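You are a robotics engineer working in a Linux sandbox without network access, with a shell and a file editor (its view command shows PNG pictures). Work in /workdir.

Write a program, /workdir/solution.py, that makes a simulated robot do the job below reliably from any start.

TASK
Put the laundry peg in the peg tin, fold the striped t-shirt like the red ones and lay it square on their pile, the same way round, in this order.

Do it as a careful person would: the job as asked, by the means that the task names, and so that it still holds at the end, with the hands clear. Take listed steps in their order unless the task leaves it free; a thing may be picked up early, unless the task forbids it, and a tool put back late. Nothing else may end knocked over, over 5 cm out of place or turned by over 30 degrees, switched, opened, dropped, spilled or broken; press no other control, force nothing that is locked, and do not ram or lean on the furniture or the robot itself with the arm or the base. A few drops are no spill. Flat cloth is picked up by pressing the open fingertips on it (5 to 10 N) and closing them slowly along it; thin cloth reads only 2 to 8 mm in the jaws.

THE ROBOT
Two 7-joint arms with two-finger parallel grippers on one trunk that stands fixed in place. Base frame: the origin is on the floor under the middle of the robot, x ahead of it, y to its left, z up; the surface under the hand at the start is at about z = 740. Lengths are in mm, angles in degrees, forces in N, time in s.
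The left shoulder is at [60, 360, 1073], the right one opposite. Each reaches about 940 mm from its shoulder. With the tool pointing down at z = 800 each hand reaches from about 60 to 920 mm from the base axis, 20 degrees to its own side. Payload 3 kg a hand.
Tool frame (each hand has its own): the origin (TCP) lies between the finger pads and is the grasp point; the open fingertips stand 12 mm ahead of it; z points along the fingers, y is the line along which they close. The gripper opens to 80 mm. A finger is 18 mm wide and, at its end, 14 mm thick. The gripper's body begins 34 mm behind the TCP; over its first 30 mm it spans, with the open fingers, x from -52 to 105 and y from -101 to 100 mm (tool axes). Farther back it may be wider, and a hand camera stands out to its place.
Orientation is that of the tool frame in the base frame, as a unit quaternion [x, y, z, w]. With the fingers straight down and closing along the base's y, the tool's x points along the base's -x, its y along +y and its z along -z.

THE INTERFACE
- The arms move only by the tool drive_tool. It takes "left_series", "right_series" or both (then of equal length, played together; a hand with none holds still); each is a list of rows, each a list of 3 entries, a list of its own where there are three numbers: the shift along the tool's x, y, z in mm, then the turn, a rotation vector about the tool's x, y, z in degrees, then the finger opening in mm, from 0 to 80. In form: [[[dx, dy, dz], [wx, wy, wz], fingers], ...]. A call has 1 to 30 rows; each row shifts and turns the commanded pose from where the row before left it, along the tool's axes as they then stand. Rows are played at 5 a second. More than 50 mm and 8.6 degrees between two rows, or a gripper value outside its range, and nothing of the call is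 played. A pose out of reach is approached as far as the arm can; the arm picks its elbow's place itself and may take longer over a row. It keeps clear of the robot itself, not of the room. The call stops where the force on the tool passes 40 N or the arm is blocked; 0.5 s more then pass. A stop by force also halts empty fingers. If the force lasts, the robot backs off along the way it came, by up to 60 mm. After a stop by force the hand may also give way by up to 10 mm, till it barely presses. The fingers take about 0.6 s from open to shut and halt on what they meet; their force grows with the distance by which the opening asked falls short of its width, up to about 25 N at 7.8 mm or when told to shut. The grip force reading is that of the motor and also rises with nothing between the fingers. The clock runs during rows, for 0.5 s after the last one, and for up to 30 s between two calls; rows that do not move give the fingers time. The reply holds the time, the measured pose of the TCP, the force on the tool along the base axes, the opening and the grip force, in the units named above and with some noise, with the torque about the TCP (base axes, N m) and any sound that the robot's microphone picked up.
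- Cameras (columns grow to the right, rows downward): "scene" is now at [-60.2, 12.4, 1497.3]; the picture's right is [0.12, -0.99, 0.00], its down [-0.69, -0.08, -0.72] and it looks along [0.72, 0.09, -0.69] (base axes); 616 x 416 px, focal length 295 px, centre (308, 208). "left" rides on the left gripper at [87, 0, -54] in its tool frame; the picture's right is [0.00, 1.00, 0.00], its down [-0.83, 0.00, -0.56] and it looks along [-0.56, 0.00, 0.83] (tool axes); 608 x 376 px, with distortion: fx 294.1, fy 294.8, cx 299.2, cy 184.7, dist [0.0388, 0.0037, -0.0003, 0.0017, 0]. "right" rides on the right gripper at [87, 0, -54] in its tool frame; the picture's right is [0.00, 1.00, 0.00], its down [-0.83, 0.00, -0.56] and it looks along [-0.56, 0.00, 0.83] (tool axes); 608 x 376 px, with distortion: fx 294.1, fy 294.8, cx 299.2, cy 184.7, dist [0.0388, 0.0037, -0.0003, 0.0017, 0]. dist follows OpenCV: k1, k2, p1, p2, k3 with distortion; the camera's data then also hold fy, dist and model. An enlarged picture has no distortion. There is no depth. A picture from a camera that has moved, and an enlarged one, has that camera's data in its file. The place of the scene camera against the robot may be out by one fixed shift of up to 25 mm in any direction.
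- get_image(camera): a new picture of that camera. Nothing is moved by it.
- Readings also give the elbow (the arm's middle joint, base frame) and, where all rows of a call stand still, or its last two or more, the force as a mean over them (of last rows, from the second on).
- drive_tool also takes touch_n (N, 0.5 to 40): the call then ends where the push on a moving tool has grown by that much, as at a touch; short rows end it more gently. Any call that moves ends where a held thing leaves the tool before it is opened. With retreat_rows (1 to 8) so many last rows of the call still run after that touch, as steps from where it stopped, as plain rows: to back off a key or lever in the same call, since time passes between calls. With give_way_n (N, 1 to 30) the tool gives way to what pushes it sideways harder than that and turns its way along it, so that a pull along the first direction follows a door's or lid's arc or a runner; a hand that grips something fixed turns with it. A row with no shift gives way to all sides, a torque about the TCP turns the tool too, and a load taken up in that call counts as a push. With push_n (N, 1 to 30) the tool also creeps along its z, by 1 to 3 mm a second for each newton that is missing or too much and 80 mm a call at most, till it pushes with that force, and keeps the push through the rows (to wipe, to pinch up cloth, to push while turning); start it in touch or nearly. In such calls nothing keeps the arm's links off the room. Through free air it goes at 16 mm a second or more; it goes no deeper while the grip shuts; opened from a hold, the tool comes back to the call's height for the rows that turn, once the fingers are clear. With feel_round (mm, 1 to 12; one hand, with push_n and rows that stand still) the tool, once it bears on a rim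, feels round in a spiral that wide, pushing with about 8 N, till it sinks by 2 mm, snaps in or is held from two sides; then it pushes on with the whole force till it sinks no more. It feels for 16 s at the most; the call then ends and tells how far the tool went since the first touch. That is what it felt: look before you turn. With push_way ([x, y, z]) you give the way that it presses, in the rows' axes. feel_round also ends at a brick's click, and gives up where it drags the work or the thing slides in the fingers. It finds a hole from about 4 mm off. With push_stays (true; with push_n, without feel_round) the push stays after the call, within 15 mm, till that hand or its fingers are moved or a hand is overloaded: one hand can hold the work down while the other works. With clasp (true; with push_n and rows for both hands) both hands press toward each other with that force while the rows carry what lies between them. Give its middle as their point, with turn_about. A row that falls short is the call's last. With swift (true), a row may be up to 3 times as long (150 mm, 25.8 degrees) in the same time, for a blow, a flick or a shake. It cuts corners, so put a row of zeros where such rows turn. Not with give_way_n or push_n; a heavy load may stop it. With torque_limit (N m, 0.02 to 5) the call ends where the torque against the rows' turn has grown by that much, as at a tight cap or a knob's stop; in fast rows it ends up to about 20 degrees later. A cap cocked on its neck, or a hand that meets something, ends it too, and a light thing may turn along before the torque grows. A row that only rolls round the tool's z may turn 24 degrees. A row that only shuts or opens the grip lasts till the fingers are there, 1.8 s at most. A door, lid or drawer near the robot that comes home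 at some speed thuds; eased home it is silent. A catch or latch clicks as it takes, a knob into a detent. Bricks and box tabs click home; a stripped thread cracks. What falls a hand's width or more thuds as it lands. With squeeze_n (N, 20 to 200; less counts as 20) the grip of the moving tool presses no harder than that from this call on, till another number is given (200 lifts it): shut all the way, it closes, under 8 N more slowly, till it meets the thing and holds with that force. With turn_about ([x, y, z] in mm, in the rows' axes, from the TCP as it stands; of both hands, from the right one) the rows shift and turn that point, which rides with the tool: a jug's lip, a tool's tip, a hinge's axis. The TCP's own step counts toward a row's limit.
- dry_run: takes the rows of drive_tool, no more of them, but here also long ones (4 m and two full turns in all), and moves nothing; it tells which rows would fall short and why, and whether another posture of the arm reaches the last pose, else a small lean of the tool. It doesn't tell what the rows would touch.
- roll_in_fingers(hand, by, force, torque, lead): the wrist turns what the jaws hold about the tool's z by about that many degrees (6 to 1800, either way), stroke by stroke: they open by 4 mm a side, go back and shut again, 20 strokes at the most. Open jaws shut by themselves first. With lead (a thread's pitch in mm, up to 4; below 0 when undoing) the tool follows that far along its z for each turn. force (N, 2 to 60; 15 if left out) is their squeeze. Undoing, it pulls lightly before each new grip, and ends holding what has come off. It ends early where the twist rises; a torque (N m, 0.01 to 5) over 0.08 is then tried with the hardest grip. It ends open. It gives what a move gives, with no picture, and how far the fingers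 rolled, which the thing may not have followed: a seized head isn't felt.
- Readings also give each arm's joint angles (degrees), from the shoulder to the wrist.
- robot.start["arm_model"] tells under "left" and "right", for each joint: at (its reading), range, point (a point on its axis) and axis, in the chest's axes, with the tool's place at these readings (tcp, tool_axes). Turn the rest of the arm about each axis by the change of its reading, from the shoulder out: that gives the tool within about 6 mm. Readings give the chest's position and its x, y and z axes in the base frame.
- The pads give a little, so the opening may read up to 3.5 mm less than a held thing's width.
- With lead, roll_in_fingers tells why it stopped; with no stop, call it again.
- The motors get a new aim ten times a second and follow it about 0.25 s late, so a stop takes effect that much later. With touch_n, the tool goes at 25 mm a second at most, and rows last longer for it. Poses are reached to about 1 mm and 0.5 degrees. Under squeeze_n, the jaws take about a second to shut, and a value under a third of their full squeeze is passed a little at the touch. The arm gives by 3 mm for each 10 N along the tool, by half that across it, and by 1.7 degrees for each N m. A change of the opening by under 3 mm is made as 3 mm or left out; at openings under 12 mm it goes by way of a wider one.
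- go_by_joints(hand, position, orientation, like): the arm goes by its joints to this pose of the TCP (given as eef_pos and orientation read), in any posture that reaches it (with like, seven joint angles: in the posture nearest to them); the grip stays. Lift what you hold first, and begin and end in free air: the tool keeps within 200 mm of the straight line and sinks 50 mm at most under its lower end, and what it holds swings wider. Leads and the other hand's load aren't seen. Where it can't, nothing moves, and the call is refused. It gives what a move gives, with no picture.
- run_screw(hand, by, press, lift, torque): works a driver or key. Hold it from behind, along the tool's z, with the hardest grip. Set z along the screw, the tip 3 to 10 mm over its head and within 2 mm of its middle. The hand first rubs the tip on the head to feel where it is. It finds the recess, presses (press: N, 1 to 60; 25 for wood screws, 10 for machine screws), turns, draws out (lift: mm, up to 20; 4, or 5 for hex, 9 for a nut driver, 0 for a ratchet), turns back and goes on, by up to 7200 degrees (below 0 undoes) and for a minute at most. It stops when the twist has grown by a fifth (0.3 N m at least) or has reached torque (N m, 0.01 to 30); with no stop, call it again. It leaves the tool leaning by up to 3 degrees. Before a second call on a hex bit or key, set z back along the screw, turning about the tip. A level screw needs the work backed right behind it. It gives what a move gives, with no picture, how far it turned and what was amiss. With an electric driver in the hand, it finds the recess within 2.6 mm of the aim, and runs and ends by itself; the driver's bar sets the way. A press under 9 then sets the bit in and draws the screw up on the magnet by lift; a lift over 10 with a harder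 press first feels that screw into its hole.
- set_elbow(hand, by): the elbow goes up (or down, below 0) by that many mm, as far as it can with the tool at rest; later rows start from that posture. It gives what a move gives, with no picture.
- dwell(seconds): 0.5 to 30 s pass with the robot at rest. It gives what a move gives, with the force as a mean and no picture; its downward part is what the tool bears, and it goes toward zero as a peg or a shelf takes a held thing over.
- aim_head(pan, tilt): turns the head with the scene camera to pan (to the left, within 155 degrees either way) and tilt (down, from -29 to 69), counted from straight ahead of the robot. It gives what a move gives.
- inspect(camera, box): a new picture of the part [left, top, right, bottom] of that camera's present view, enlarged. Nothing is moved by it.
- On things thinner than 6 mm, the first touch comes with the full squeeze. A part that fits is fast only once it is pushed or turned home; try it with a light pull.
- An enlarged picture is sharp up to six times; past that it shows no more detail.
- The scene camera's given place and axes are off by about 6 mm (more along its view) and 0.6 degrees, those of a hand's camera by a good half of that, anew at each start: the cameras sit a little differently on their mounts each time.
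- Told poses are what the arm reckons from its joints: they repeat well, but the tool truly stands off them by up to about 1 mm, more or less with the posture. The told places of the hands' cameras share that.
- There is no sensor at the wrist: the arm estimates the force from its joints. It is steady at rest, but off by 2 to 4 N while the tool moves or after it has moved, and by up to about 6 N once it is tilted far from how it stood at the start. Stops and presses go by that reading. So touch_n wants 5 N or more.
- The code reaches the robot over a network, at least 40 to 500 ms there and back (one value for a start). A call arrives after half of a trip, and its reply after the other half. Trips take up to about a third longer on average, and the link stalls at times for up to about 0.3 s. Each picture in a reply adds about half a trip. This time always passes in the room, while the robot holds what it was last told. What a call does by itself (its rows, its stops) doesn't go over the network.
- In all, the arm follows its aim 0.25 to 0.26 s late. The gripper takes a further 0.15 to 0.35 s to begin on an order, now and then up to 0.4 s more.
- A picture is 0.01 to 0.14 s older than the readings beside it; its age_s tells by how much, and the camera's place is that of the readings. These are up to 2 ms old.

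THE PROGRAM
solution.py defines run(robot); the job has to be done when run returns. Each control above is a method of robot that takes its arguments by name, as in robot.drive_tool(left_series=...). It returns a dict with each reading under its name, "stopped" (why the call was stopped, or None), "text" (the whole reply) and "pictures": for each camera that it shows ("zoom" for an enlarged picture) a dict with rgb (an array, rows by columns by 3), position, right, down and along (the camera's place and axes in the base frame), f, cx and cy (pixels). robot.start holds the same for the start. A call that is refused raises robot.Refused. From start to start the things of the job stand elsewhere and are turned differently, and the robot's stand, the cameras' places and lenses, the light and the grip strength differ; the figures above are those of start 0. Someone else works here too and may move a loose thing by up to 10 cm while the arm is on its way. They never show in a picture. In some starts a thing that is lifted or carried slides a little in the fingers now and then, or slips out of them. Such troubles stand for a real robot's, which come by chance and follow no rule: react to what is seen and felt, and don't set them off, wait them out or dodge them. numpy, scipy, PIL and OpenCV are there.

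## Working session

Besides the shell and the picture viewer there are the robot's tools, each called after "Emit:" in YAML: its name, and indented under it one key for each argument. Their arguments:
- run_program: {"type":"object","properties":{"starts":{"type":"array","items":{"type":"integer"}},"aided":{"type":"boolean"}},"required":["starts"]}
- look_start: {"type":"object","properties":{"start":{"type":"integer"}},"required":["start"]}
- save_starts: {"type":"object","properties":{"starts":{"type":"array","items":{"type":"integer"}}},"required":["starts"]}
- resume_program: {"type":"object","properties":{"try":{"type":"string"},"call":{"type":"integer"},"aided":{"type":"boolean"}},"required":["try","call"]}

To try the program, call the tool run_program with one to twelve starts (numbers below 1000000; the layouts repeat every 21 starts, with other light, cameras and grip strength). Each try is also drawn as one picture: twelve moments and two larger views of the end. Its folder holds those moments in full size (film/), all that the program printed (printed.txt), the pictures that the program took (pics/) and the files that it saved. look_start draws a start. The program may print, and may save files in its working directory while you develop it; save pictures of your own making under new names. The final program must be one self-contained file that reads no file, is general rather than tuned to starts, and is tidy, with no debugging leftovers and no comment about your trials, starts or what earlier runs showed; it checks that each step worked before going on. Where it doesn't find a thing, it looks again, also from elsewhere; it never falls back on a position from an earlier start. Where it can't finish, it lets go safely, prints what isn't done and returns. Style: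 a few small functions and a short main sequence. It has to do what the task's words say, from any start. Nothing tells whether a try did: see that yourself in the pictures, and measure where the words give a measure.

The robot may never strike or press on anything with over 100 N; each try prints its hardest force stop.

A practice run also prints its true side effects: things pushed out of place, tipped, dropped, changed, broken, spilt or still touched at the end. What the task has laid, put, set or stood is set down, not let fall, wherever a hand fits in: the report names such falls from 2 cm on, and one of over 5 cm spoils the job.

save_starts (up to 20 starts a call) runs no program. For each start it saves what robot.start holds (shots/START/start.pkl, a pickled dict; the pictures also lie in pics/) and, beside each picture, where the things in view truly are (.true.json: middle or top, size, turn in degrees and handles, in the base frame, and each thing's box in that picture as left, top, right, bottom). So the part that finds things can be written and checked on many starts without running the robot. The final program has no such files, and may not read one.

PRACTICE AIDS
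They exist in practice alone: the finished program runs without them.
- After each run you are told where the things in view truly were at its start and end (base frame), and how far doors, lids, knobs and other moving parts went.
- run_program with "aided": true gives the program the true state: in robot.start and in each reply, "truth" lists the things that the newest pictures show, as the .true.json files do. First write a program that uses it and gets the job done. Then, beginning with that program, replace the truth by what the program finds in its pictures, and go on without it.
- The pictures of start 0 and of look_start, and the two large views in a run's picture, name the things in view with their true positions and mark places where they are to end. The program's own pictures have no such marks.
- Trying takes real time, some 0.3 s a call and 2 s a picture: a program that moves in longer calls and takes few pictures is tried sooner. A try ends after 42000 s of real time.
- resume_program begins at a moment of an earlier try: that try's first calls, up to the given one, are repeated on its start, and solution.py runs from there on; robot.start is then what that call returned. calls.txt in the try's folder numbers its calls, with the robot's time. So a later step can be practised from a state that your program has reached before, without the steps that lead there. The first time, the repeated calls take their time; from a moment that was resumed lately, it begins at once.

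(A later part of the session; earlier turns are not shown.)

View /workdir/pics/a.png

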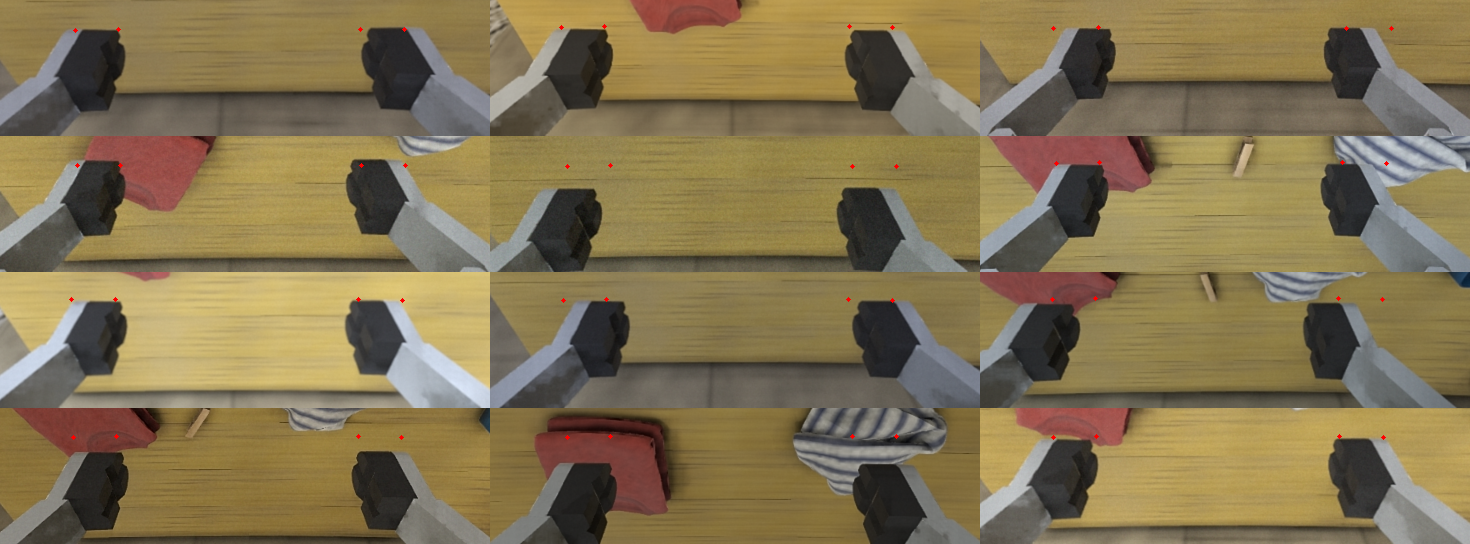

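```bash
cd /workdir; ls; ls dev runs; cat dev/base.py
```

```text
dev
pics
runs
shots
solution.py
start0
dev:
base.py
e1.py
e2.py
e3.py
fake.py
mont.py

runs:
003_start6
004_start0
005_start12
005_start16
005_start18
005_start5
005_start6
005_start8
006_start0
006_start1
006_start10
006_start11
006_start13
006_start14
006_start16
006_start2
006_start3
006_start4
006_start7
006_start9
import numpy as np
import cv2
import pickle, time
from scipy.spatial.transform import Rotation as Rot

TABLE = 740.0
def down(yaw=0.0, lean=None):
    """Tool pointing down, turned by yaw about the vertical."""
    R = Rot.from_euler('z', yaw, degrees=True) * Rot.from_quat([0, 1, 0, 0])
    return R if lean is None else Rot.from_rotvec(lean, degrees=True) * R

class Bot:
    def __init__(s, robot):
        s.r = robot; s.last = dict(robot.start); s.n = 0
        s.grip = {h: float(np.clip(robot.start[h + '_width'], 0, 80)) for h in ('left', 'right')}
        for h in s.grip: s.grip[h] = 0.0 if s.grip[h] < 15 else 80.0 if s.grip[h] > 75 else s.grip[h]
    def note(s, rep):
        for k, v in rep.items():
            if k != 'pictures': s.last[k] = v
        return rep
    def pos(s, h): return np.array(s.last[h + '_eef_pos'], float)
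    def rot(s, h): return Rot.from_quat(s.last[h + '_orientation'])
    def rows(s, h, poses, grips):
        p, R = s.pos(h), s.rot(h); out = []
        for (q, Q), g in zip(poses, grips):
            out.append([R.inv().apply(q - p).tolist(), (R.inv() * Q).as_rotvec(degrees=True).tolist(), float(g)])
            p, R = q, Q
        return out
    def play(s, paths, grips=None, **kw):
        n = len(next(iter(paths.values()))); rep = None
        for i in range(0, n, 30):
            args = {}
            for h, path in paths.items():
                g = grips[h][i:i + 30] if grips and h in grips else [s.grip[h]] * 30
                args[h + '_series'] = s.rows(h, path[i:i + 30], g)
                s.grip[h] = args[h + '_series'][-1][2]
            rep = s.note(s.r.drive_tool(**args, **kw))
            if rep['stopped']: print('stopped:', rep['stopped']); break
        return rep
    def go(s, step=45, turn=8, grip=None, hold=0, **kw):
        """kw: left/right = list of (pos, rot) waypoints."""
        goals = {h: kw.pop(h) for h in ('left', 'right') if h in kw}
        goals = {h: g if isinstance(g, list) else [g] for h, g in goals.items()}
        cur = {h: (s.pos(h), s.rot(h)) for h in goals}; paths = {h: [] for h in goals}
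        for k in range(len(next(iter(goals.values())))):
            nxt = {h: (np.array(goals[h][k][0], float), goals[h][k][1] if goals[h][k][1] is not None else cur[h][1]) for h in goals}
            n = max(int(np.ceil(max(np.linalg.norm(nxt[h][0] - cur[h][0]) / step, np.degrees((cur[h][1].inv() * nxt[h][1]).magnitude()) / turn, 1e-3))) for h in goals)
            for h in goals:
                v = (cur[h][1].inv() * nxt[h][1]).as_rotvec()
                for t in np.arange(1, n + 1) / n:
                    paths[h].append((cur[h][0] + t * (nxt[h][0] - cur[h][0]), cur[h][1] * Rot.from_rotvec(v * t)))
            cur = nxt
        for h in goals:
            paths[h] += [paths[h][-1]] * hold
            if grip is not None: s.grip[h] = float(grip)
        return s.play(paths, **kw)
    def fingers(s, hands, widths, **kw):
        paths = {h: [(s.pos(h), s.rot(h))] * len(widths) for h in hands}
        return s.play(paths, {h: widths for h in hands}, **kw)
    def pic(s, cam, box=None, name=None):
        rep = s.r.get_image(camera=cam) if box is None else s.r.inspect(camera=cam, box=box)
        s.note(rep); p = rep['pictures'][cam if box is None else 'zoom']
        if name: pickle.dump((p, rep.get('truth')), open(name + '.pkl', 'wb'))
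        return p
    def say(s, tag=''):
        L = s.last
        print(tag, 't', L['time_s'], 'real', round(time.time() - T0), *[(h[0], L[h + '_eef_pos'], L[h + '_contact_force'], L[h + '_width'], L[h + '_grasp_force']) for h in ('left', 'right')])
T0 = time.time()
def shirt(rep):
    for t in (rep.get('truth') or {}).get('things', []) if isinstance(rep.get('truth'), dict) else rep.get('truth') or []:
        if t['name'].startswith('striped'): return t
def project(p, X):
    d = np.asarray(X, float) - p['position']
    x, y, z = d @ p['right'], d @ p['down'], d @ p['along']
    x, y = x / z, y / z
    if 'dist' in p:
        k1, k2, p1, p2, k3 = p['dist']; r2 = x * x + y * y; g = 1 + k1 * r2 + k2 * r2 ** 2 + k3 * r2 ** 3
        x, y = x * g + 2 * p1 * x * y + p2 * (r2 + 2 * x * x), y * g + p1 * (r2 + 2 * y * y) + 2 * p2 * x * y
    return np.stack([p['cx'] + p['f'] * x, p['cy'] + p.get('fy', p['f']) * y], -1)
def zoom_at(b, cam_pic, X, half, cam='scene', name=None):
    u, v = project(cam_pic, X); H, W = cam_pic['rgb'].shape[:2]
    box = [int(max(0, u - half * 1.4)), int(max(0, v - half)), int(min(W, u + half * 1.4)), int(min(H, v + half))]
    return b.pic(cam, box, name)

import os
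LOG = open('log.txt', 'w')
def log(*a):
    print(*[np.round(x, 1).tolist() if isinstance(x, (np.ndarray, float)) else x for x in a], file=LOG, flush=True)
print_ = print
def _say(s, tag=''):
    L = s.last
    log(tag, 't', L['time_s'], 'real', round(time.time() - T0), *[(h[0], L[h + '_eef_pos'], L[h + '_contact_force'], L[h + '_width'], L[h + '_grasp_force']) for h in ('left', 'right')])
Bot.say = _say
START = int(os.getcwd().split('start')[-1].split('_')[0]) if 'start' in os.getcwd() else 0
SIDE = {'left': 1, 'right': -1}; OTHER = {'left': 'right', 'right': 'left'}
def unit(v): return np.asarray(v, float) / (np.linalg.norm(v) + 1e-9)
def stretch_of(h, p, R):
    z = R.apply([0, 0, 1]); d = np.asarray(p) - 207 * z - [60, 360 * SIDE[h], 1073]
    a = d @ z
    return np.hypot(a, np.linalg.norm(d - a * z) - 88)
def air(h, p, yaw, least=0):
    p = np.asarray(p, float); out = unit([p[0] - 60, p[1] - 360 * SIDE[h], 0]); ax = np.cross(out, [0, 0, 1])
    for a in range(least, 80, 3):
        R = down(yaw, ax * a)
        if stretch_of(h, p, R) < 685: break
    return p, R
def flat(h, p, yaw):
    p = np.asarray(p, float); best = None
    for a in sorted(range(-30, 19, 3), key=abs):
        R = down(yaw) * Rot.from_euler('y', -a, degrees=True); s = stretch_of(h, p, R)
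        if best is None or s < best[0]: best = (s, R)
        if s < 700: break
    return p, best[1]
def topview(p, x0, x1, y0, y1, z=TABLE + 4, res=2.0):
    xs, ys = np.arange(x0, x1, res), np.arange(y0, y1, res)
    X = np.stack(list(np.meshgrid(xs, ys, indexing='ij')) + [np.full((len(xs), len(ys)), z)], -1)
    uv = project(p, X).astype(np.float32); H, W = p['rgb'].shape[:2]
    d = X - p['position']; dz = d @ p['along']
    ok = (dz > 0.6 * np.linalg.norm(d, axis=-1)) & (uv[..., 0] > 1) & (uv[..., 0] < W - 2) & (uv[..., 1] > 1) & (uv[..., 1] < H - 2)
    if 'dist' in p: ok &= uv[..., 1] < 262
    return cv2.remap(p['rgb'], uv[..., 0], uv[..., 1], cv2.INTER_LINEAR), ok, X
```

```bash
cd /workdir; cat dev/e3.py; cat dev/fake.py; cat dev/mont.py
```

```text
V = START % 4
def snap(b, name, cam='scene', X=None, half=120):
    if cam == 'scene':
        rep = b.r.inspect(camera='scene', box=box_at(b.sc, X, half)); p = rep['pictures']['zoom']
    else:
        rep = b.r.get_image(camera=cam); p = rep['pictures'][cam]
    b.note(rep); t = shirt(rep); b.n += 1
    pickle.dump((p, t, {k: v for k, v in b.last.items() if k not in ('truth', 'text', 'arm_model')}), open(f'{name}.pkl', 'wb'))
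    cv2.imwrite(f's{b.n:02d}_{name}.png', p['rgb'][:, :, ::-1])
    log(name, t and (t['own_corners'], t['neck'], t['lies_open']))
    return p, t
def box_at(p, X, half):
    u, v = project(p, X); half = half * p['f'] / 295
    return [int(max(0, u - half * 1.45)), int(max(0, v - half)), int(min(616, u + half * 1.45)), int(min(416, v + half))]
def pinch(b, h, xy, yaw, top=790, opening=50):
    b.grip[h] = opening
    b.go(**{h: flat(h, [xy[0], xy[1], top + 40], yaw)})
    b.go(**{h: flat(h, [xy[0], xy[1], top - 20], yaw)}); b.say('above')
    if V == 0:
        b.fingers([h], [opening] * 5, push_n=7); b.say('pushed'); b.fingers([h], [0, 0, 0], push_n=7)
    elif V == 1:
        b.fingers([h], [opening] * 5, push_n=7); b.say('pushed'); b.fingers([h], [0, 0])
    elif V == 2:
        b.fingers([h], [opening] * 5 + [opening * 0.66, opening * 0.33, 0, 0], push_n=7)
    else:
        b.fingers([h], [opening] * 5, push_n=9); b.say('pushed'); b.fingers([h], [0, 0], squeeze_n=30)
    b.say('shut')
def tail(p, start, way, tin):
    im, ok, X = topview(p, 515, 1000, start[1] - 700, start[1] + 700)
    f = cv2.GaussianBlur(im, (0, 0), 1).astype(float) + 1
    m = ok & (f[..., 2] / f[..., 0] > 0.68) & (f[..., 2] / f[..., 0] < 2.2) & (f[..., 1] > 0.7 * f[..., 0]) & (np.abs(X[..., :2] - tin[:2]).max(-1) > 80)
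    m = cv2.morphologyEx(m.astype(np.uint8), cv2.MORPH_OPEN, np.ones((3, 3), np.uint8))
    n, lab, st, _ = cv2.connectedComponentsWithStats(m)
    if n < 2: return None
    P = X[lab == 1 + np.argmax(st[1:, 4])][:, :2]; tip = P[np.argmax(P @ way)]
    return P[np.linalg.norm(P - tip, axis=1) < 40].mean(0)
def run(robot):
    b = Bot(robot); b.sc = robot.start['pictures']['scene']
    c = np.array(shirt(robot.start)['centre']); tin = np.array([t for t in robot.start['truth'] if t['name'] == 'peg tin'][0]['centre'])
    yc = tin[1] - 330; xc = 670; mid = [xc, yc, 1000]
    A, B = ('right', 'left') if yc < -40 else ('left', 'right')
    rng = np.random.default_rng(START)
    g = c[:2] + rng.uniform(-45, 45, 2) + [-25, 0]
    b.go(**{B: air(B, [520, yc + 380 * SIDE[B], 1020], -90 * SIDE[B]), A: air(A, [g[0], g[1], 900], -60 * SIDE[A])})
    pinch(b, A, g, -60 * SIDE[A], 810, 60)
    for k in range(2):
        s = SIDE[A]; yaw = -90 * s
        p0 = b.pos(A)
        b.go(**{A: [air(A, [p0[0], p0[1], 900], yaw), air(A, [xc, yc - s * 110, 1340], yaw)], B: [air(B, [520, yc - 400 * s, 1020], -yaw)] * 2}, hold=2); b.say('hang')
        _, t = snap(b, f'hang{k}', X=mid)
        low = min(np.array(t['own_corners'])[:, 2]); L = b.pos(A)[2] - low; log('length', L)
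        end = [xc, yc + s * 260, max(860, 740 + L - 260)]
        tipy = end[1] - s * min(260, L - 120)
        b.go(**{A: [air(A, [xc, yc - s * 70, min(1340, 755 + L)], yaw), air(A, end, yaw)], B: [air(B, [520, yc - 400 * s, 1020], -yaw), air(B, [xc, tipy - s * 60, 960], -yaw)]}, step=35); b.say('laid')
        p, t2 = snap(b, f'tail{k}', B); t = t2 or t
        own = np.array(t['own_corners']); true = own[np.argmax(own[:, 1] * -s)]
        g = tail(p, end, np.array([0, -s]), tin); log('tip', g, true)
        if g is None or np.linalg.norm(g - true[:2]) > 130: g = true[:2] + [0, 20 * s]
        pinch(b, B, g, -yaw)
        snap(b, f'pinch{k}', B)
        if k == 0:
            b.go(**{A: air(A, [xc, yc + s * 170, 860], yaw), B: air(B, [xc, yc - s * 120, 860], -yaw)})
            b.fingers([A], [80]); b.say('released')
            A, B = B, A
    D = L - 30
    def both(x, z, d): return {h: air(h, [x, yc + SIDE[h] * d / 2, z], -90 * SIDE[h]) for h in SIDE}
    b.go(**both(xc + 60, 1170, D - 80)); b.go(**both(xc + 60, 1170, D), step=20, hold=2); b.say('diag')
    _, t = snap(b, 'diag', X=mid)
    own = np.array(t['own_corners']); drop = 1170 - own[:, 2].min(); log('drop', drop)
    held = {h: int(np.argmin(np.linalg.norm(own - b.pos(h), axis=1))) for h in SIDE}; log(held, [np.linalg.norm(own[held[h]] - b.pos(h)) for h in SIDE])
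    b.go(**both(560, 750 + drop, D)); b.go(**both(800, 900, D), step=35); b.say('diag laid')
    _, t = snap(b, 'diaglaid', X=[xc, yc, 780], half=90)
    own = np.array(t['own_corners'])
    keep = [h for h in SIDE if held[h] >= 2]
    if not keep: keep = ['left']
    K = keep[0]; F = OTHER[K]; s = SIDE[F]
    target = own[held[K] ^ 1]
    b.go(**{F: air(F, [800, yc + s * (D / 2 - 40), 800], -90 * s), K: air(K, [800, yc - s * D / 2, 800], 90 * s)}); b.fingers([F], [80])
    b.go(**{F: [air(F, [750, yc + s * D / 2, 950], -90 * s), air(F, [target[0], target[1], 1000], -60 * s)]})
    p, t = snap(b, 'third', F); _, t = snap(b, 'third_s', X=[xc, yc, 780], half=90)
    own = np.array(t['own_corners']); target = own[held[K] ^ 1]
    span = np.linalg.norm(own[held[K]] - target); log('span', span)
    inw = unit((np.array(t['centre']) - target)[:2])
    pinch(b, F, target[:2] + 18 * inw, -90 * s); snap(b, 'pinch3', F)
    D = span - 60
    b.go(**both(xc, 950, D - 60)); b.go(**both(xc, 1230, D), hold=1); b.say('two')
    _, t = snap(b, 'two', X=mid)
    b.go(**both(xc, 1230, D + 200), touch_n=5, step=10); b.say('taut')
    D = np.linalg.norm(b.pos('left') - b.pos('right')) - 12
    b.go(**both(xc, 1230, D), hold=2)
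    _, t = snap(b, 'taut', X=mid)
    drop = 1230 - np.array(t['own_corners'])[:, 2].min(); log('drop', drop, D)
    b.go(**both(880, 760 + drop, D)); b.go(**both(560, 830, D), step=35); b.go(**both(530, 775, D), step=25)
    b.fingers(['left', 'right'], [50]); b.go(**both(530, 900, D + 60)); b.say('down')
    b.go(left=air('left', [380, 520, 1100], 0), right=air('right', [380, -520, 1100], 0)); b.say('parked')
    snap(b, 'flat', X=[xc + 50, yc, 740], half=75)
    R = down(0, [0, 25, 0])
    b.go(right=(np.array([640, yc, 1230]) - R.apply([87, 0, -54]), R)); b.say('top')
    snap(b, 'flat_top', 'right')
"""Kinematic stand-in for the robot: checks row limits and catches plain bugs."""
import pickle,sys,json,os,numpy as np,runpy
from scipy.spatial.transform import Rotation as Rot
class Fake:
    class Refused(Exception): pass
    def __init__(s,n):
        s.start=pickle.load(open(f'/workdir/shots/{n}/start.pkl','rb'))
        s.start['truth']=json.load(open(f'/workdir/shots/{n}/pics/000_scene.true.json'))['things']
        s.st=dict(s.start)
    def drive_tool(s,**kw):
        for h in('left','right'):
            rows=kw.get(h+'_series')
            if not rows: continue
            assert len(rows)<=30; n=len(rows)
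            p=np.array(s.st[h+'_eef_pos']);R=Rot.from_quat(s.st[h+'_orientation'])
            for d,w,g in rows:
                k=3 if kw.get('swift') else 1
                assert np.linalg.norm(d)<=50*k and np.linalg.norm(w)<=8.6*k and 0<=g<=80,(d,w,g)
                p=p+R.apply(d);R=R*Rot.from_rotvec(w,degrees=True)
            s.st[h+'_eef_pos']=p.round(1).tolist();s.st[h+'_orientation']=R.as_quat().tolist();s.st[h+'_width']=max(g,3)
        s.st['time_s']=round(s.st['time_s']+n*0.2+0.7,1)
        return dict(s.st)
    def get_image(s,camera): return dict(s.st)
    def inspect(s,camera,box):
        r=dict(s.st); r['pictures']={'zoom':s.st['pictures'][camera]}; return r
    def __getattr__(s,k): return lambda **kw: dict(s.st)
os.makedirs('/tmp/f_start0',exist_ok=True); os.chdir('/tmp/f_start0')
runpy.run_path('/workdir/solution.py')['run'](Fake(int(sys.argv[1])))
import sys,cv2,numpy as np,os
def mont(files,out,cols=3,w=616,h=416,labels=None):
    ims=[]
    for i,f in enumerate(files):
        im=cv2.imread(f) if isinstance(f,str) else f.copy()
        s=min(w/im.shape[1],h/im.shape[0]); im=cv2.resize(im,None,fx=s,fy=s,interpolation=cv2.INTER_CUBIC if s>1 else cv2.INTER_AREA)
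        c=np.zeros((h,w,3),np.uint8); c[:im.shape[0],:im.shape[1]]=im[:h,:w]
        lab=labels[i] if labels else (os.path.basename(f)[:-4] if isinstance(f,str) else '')
        cv2.putText(c,lab,(5,18),0,0.55,(0,0,255),2); ims.append(c)
    while len(ims)%cols: ims.append(np.zeros((h,w,3),np.uint8))
    cv2.imwrite(out,np.vstack([np.hstack(ims[i:i+cols]) for i in range(0,len(ims),cols)]))
if __name__=='__main__':
    mont(sys.argv[4:],'/workdir/pics/'+sys.argv[1]+'.png',int(sys.argv[2]),int(sys.argv[3]),int(int(sys.argv[3])*0.675))
```

```bash
cd /workdir; ls runs/004_start0 runs/006_start0 runs/006_start13; python3 dev/mont.py a 4 480 $(for s in 0 1 2 3 4 7 9 10 11 13 14 16; do ls runs/006_start$s/s*_flat.png; done)
```

```text
runs/004_start0:
calls.txt
film
film.png
hang.pkl
hangz.pkl
heap_scene.pkl
heap_top.pkl
heap_topz.pkl
pics
pile_scene.pkl
pile_topz.pkl
printed.txt
solution.py

runs/006_start0:
calls.txt
diag.pkl
diaglaid.pkl
film
film.png
flat.pkl
flat_top.pkl
hang0.pkl
hang1.pkl
log.txt
pics
pinch0.pkl
pinch1.pkl
pinch3.pkl
printed.txt
s01_hang0.png
s02_tail0.png
s03_pinch0.png
s04_hang1.png
s05_tail1.png
s06_pinch1.png
s07_diag.png
s08_diaglaid.png
s09_third.png
s10_third_s.png
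s11_pinch3.png
s12_two.png
s13_taut.png
s14_flat.png
s15_flat_top.png
solution.py
tail0.pkl
tail1.pkl
taut.pkl
third.pkl
third_s.pkl
two.pkl

runs/006_start13:
calls.txt
diag.pkl
diaglaid.pkl
film
film.png
flat.pkl
flat_top.pkl
hang0.pkl
hang1.pkl
log.txt
pics
pinch0.pkl
pinch1.pkl
pinch3.pkl
printed.txt
s01_hang0.png
s02_tail0.png
s03_pinch0.png
s04_hang1.png
s05_tail1.png
s06_pinch1.png
s07_diag.png
s08_diaglaid.png
s09_third.png
s10_third_s.png
s11_pinch3.png
s12_two.png
s13_taut.png
s14_flat.png
s15_flat_top.png
solution.py
tail0.pkl
tail1.pkl
taut.pkl
third.pkl
third_s.pkl
two.pkl
```

View /workdir/pics/a.png

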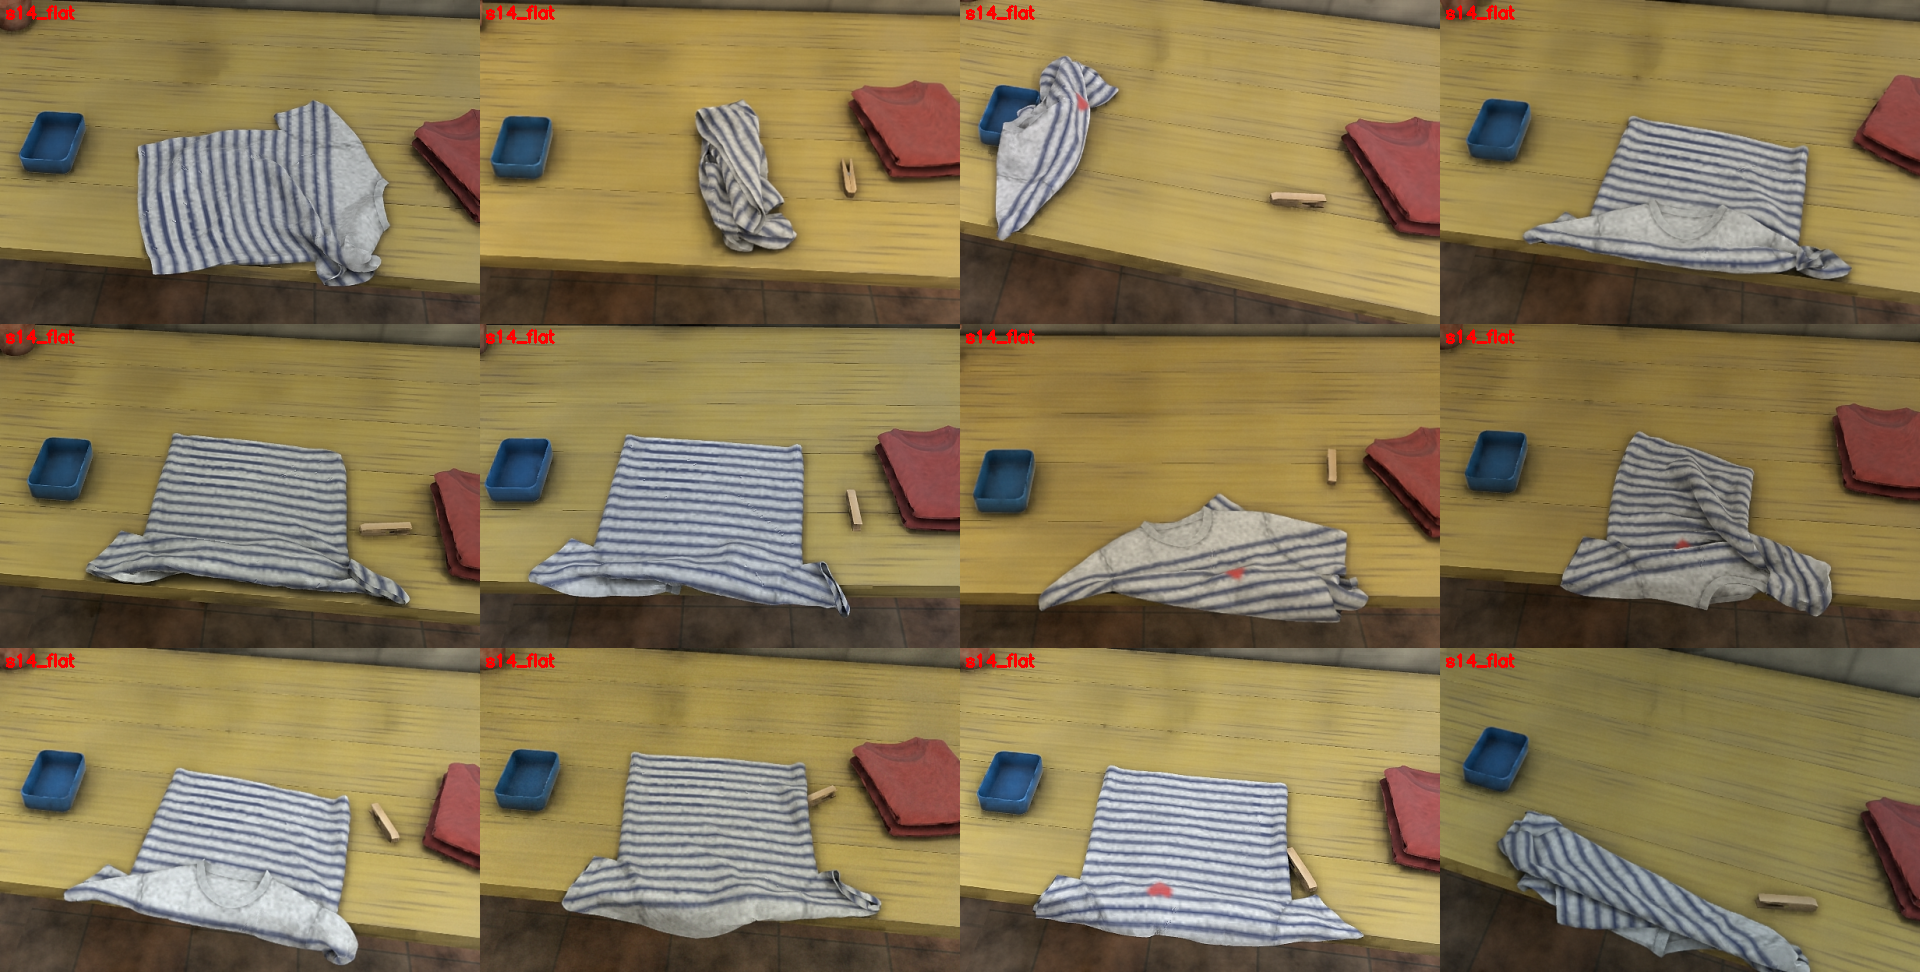

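View /workdir/start0/pics/000_scene.png

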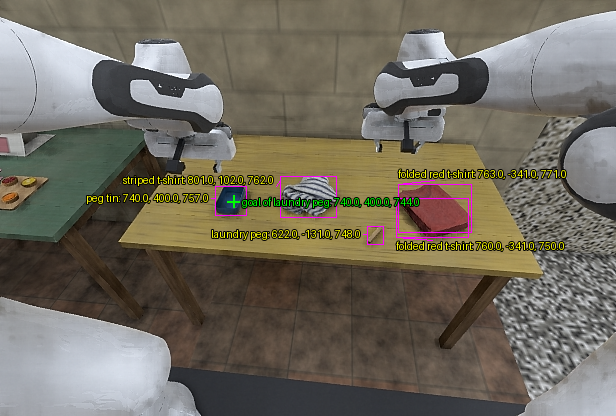

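```bash
cd /workdir; python3 dev/mont.py a 4 480 $(for s in 0 3 4 7 9 10 11 13 14 16; do ls runs/006_start$s/s*_diag.png runs/006_start$s/s*_diaglaid.png; done)
```

```text
(no output)
```

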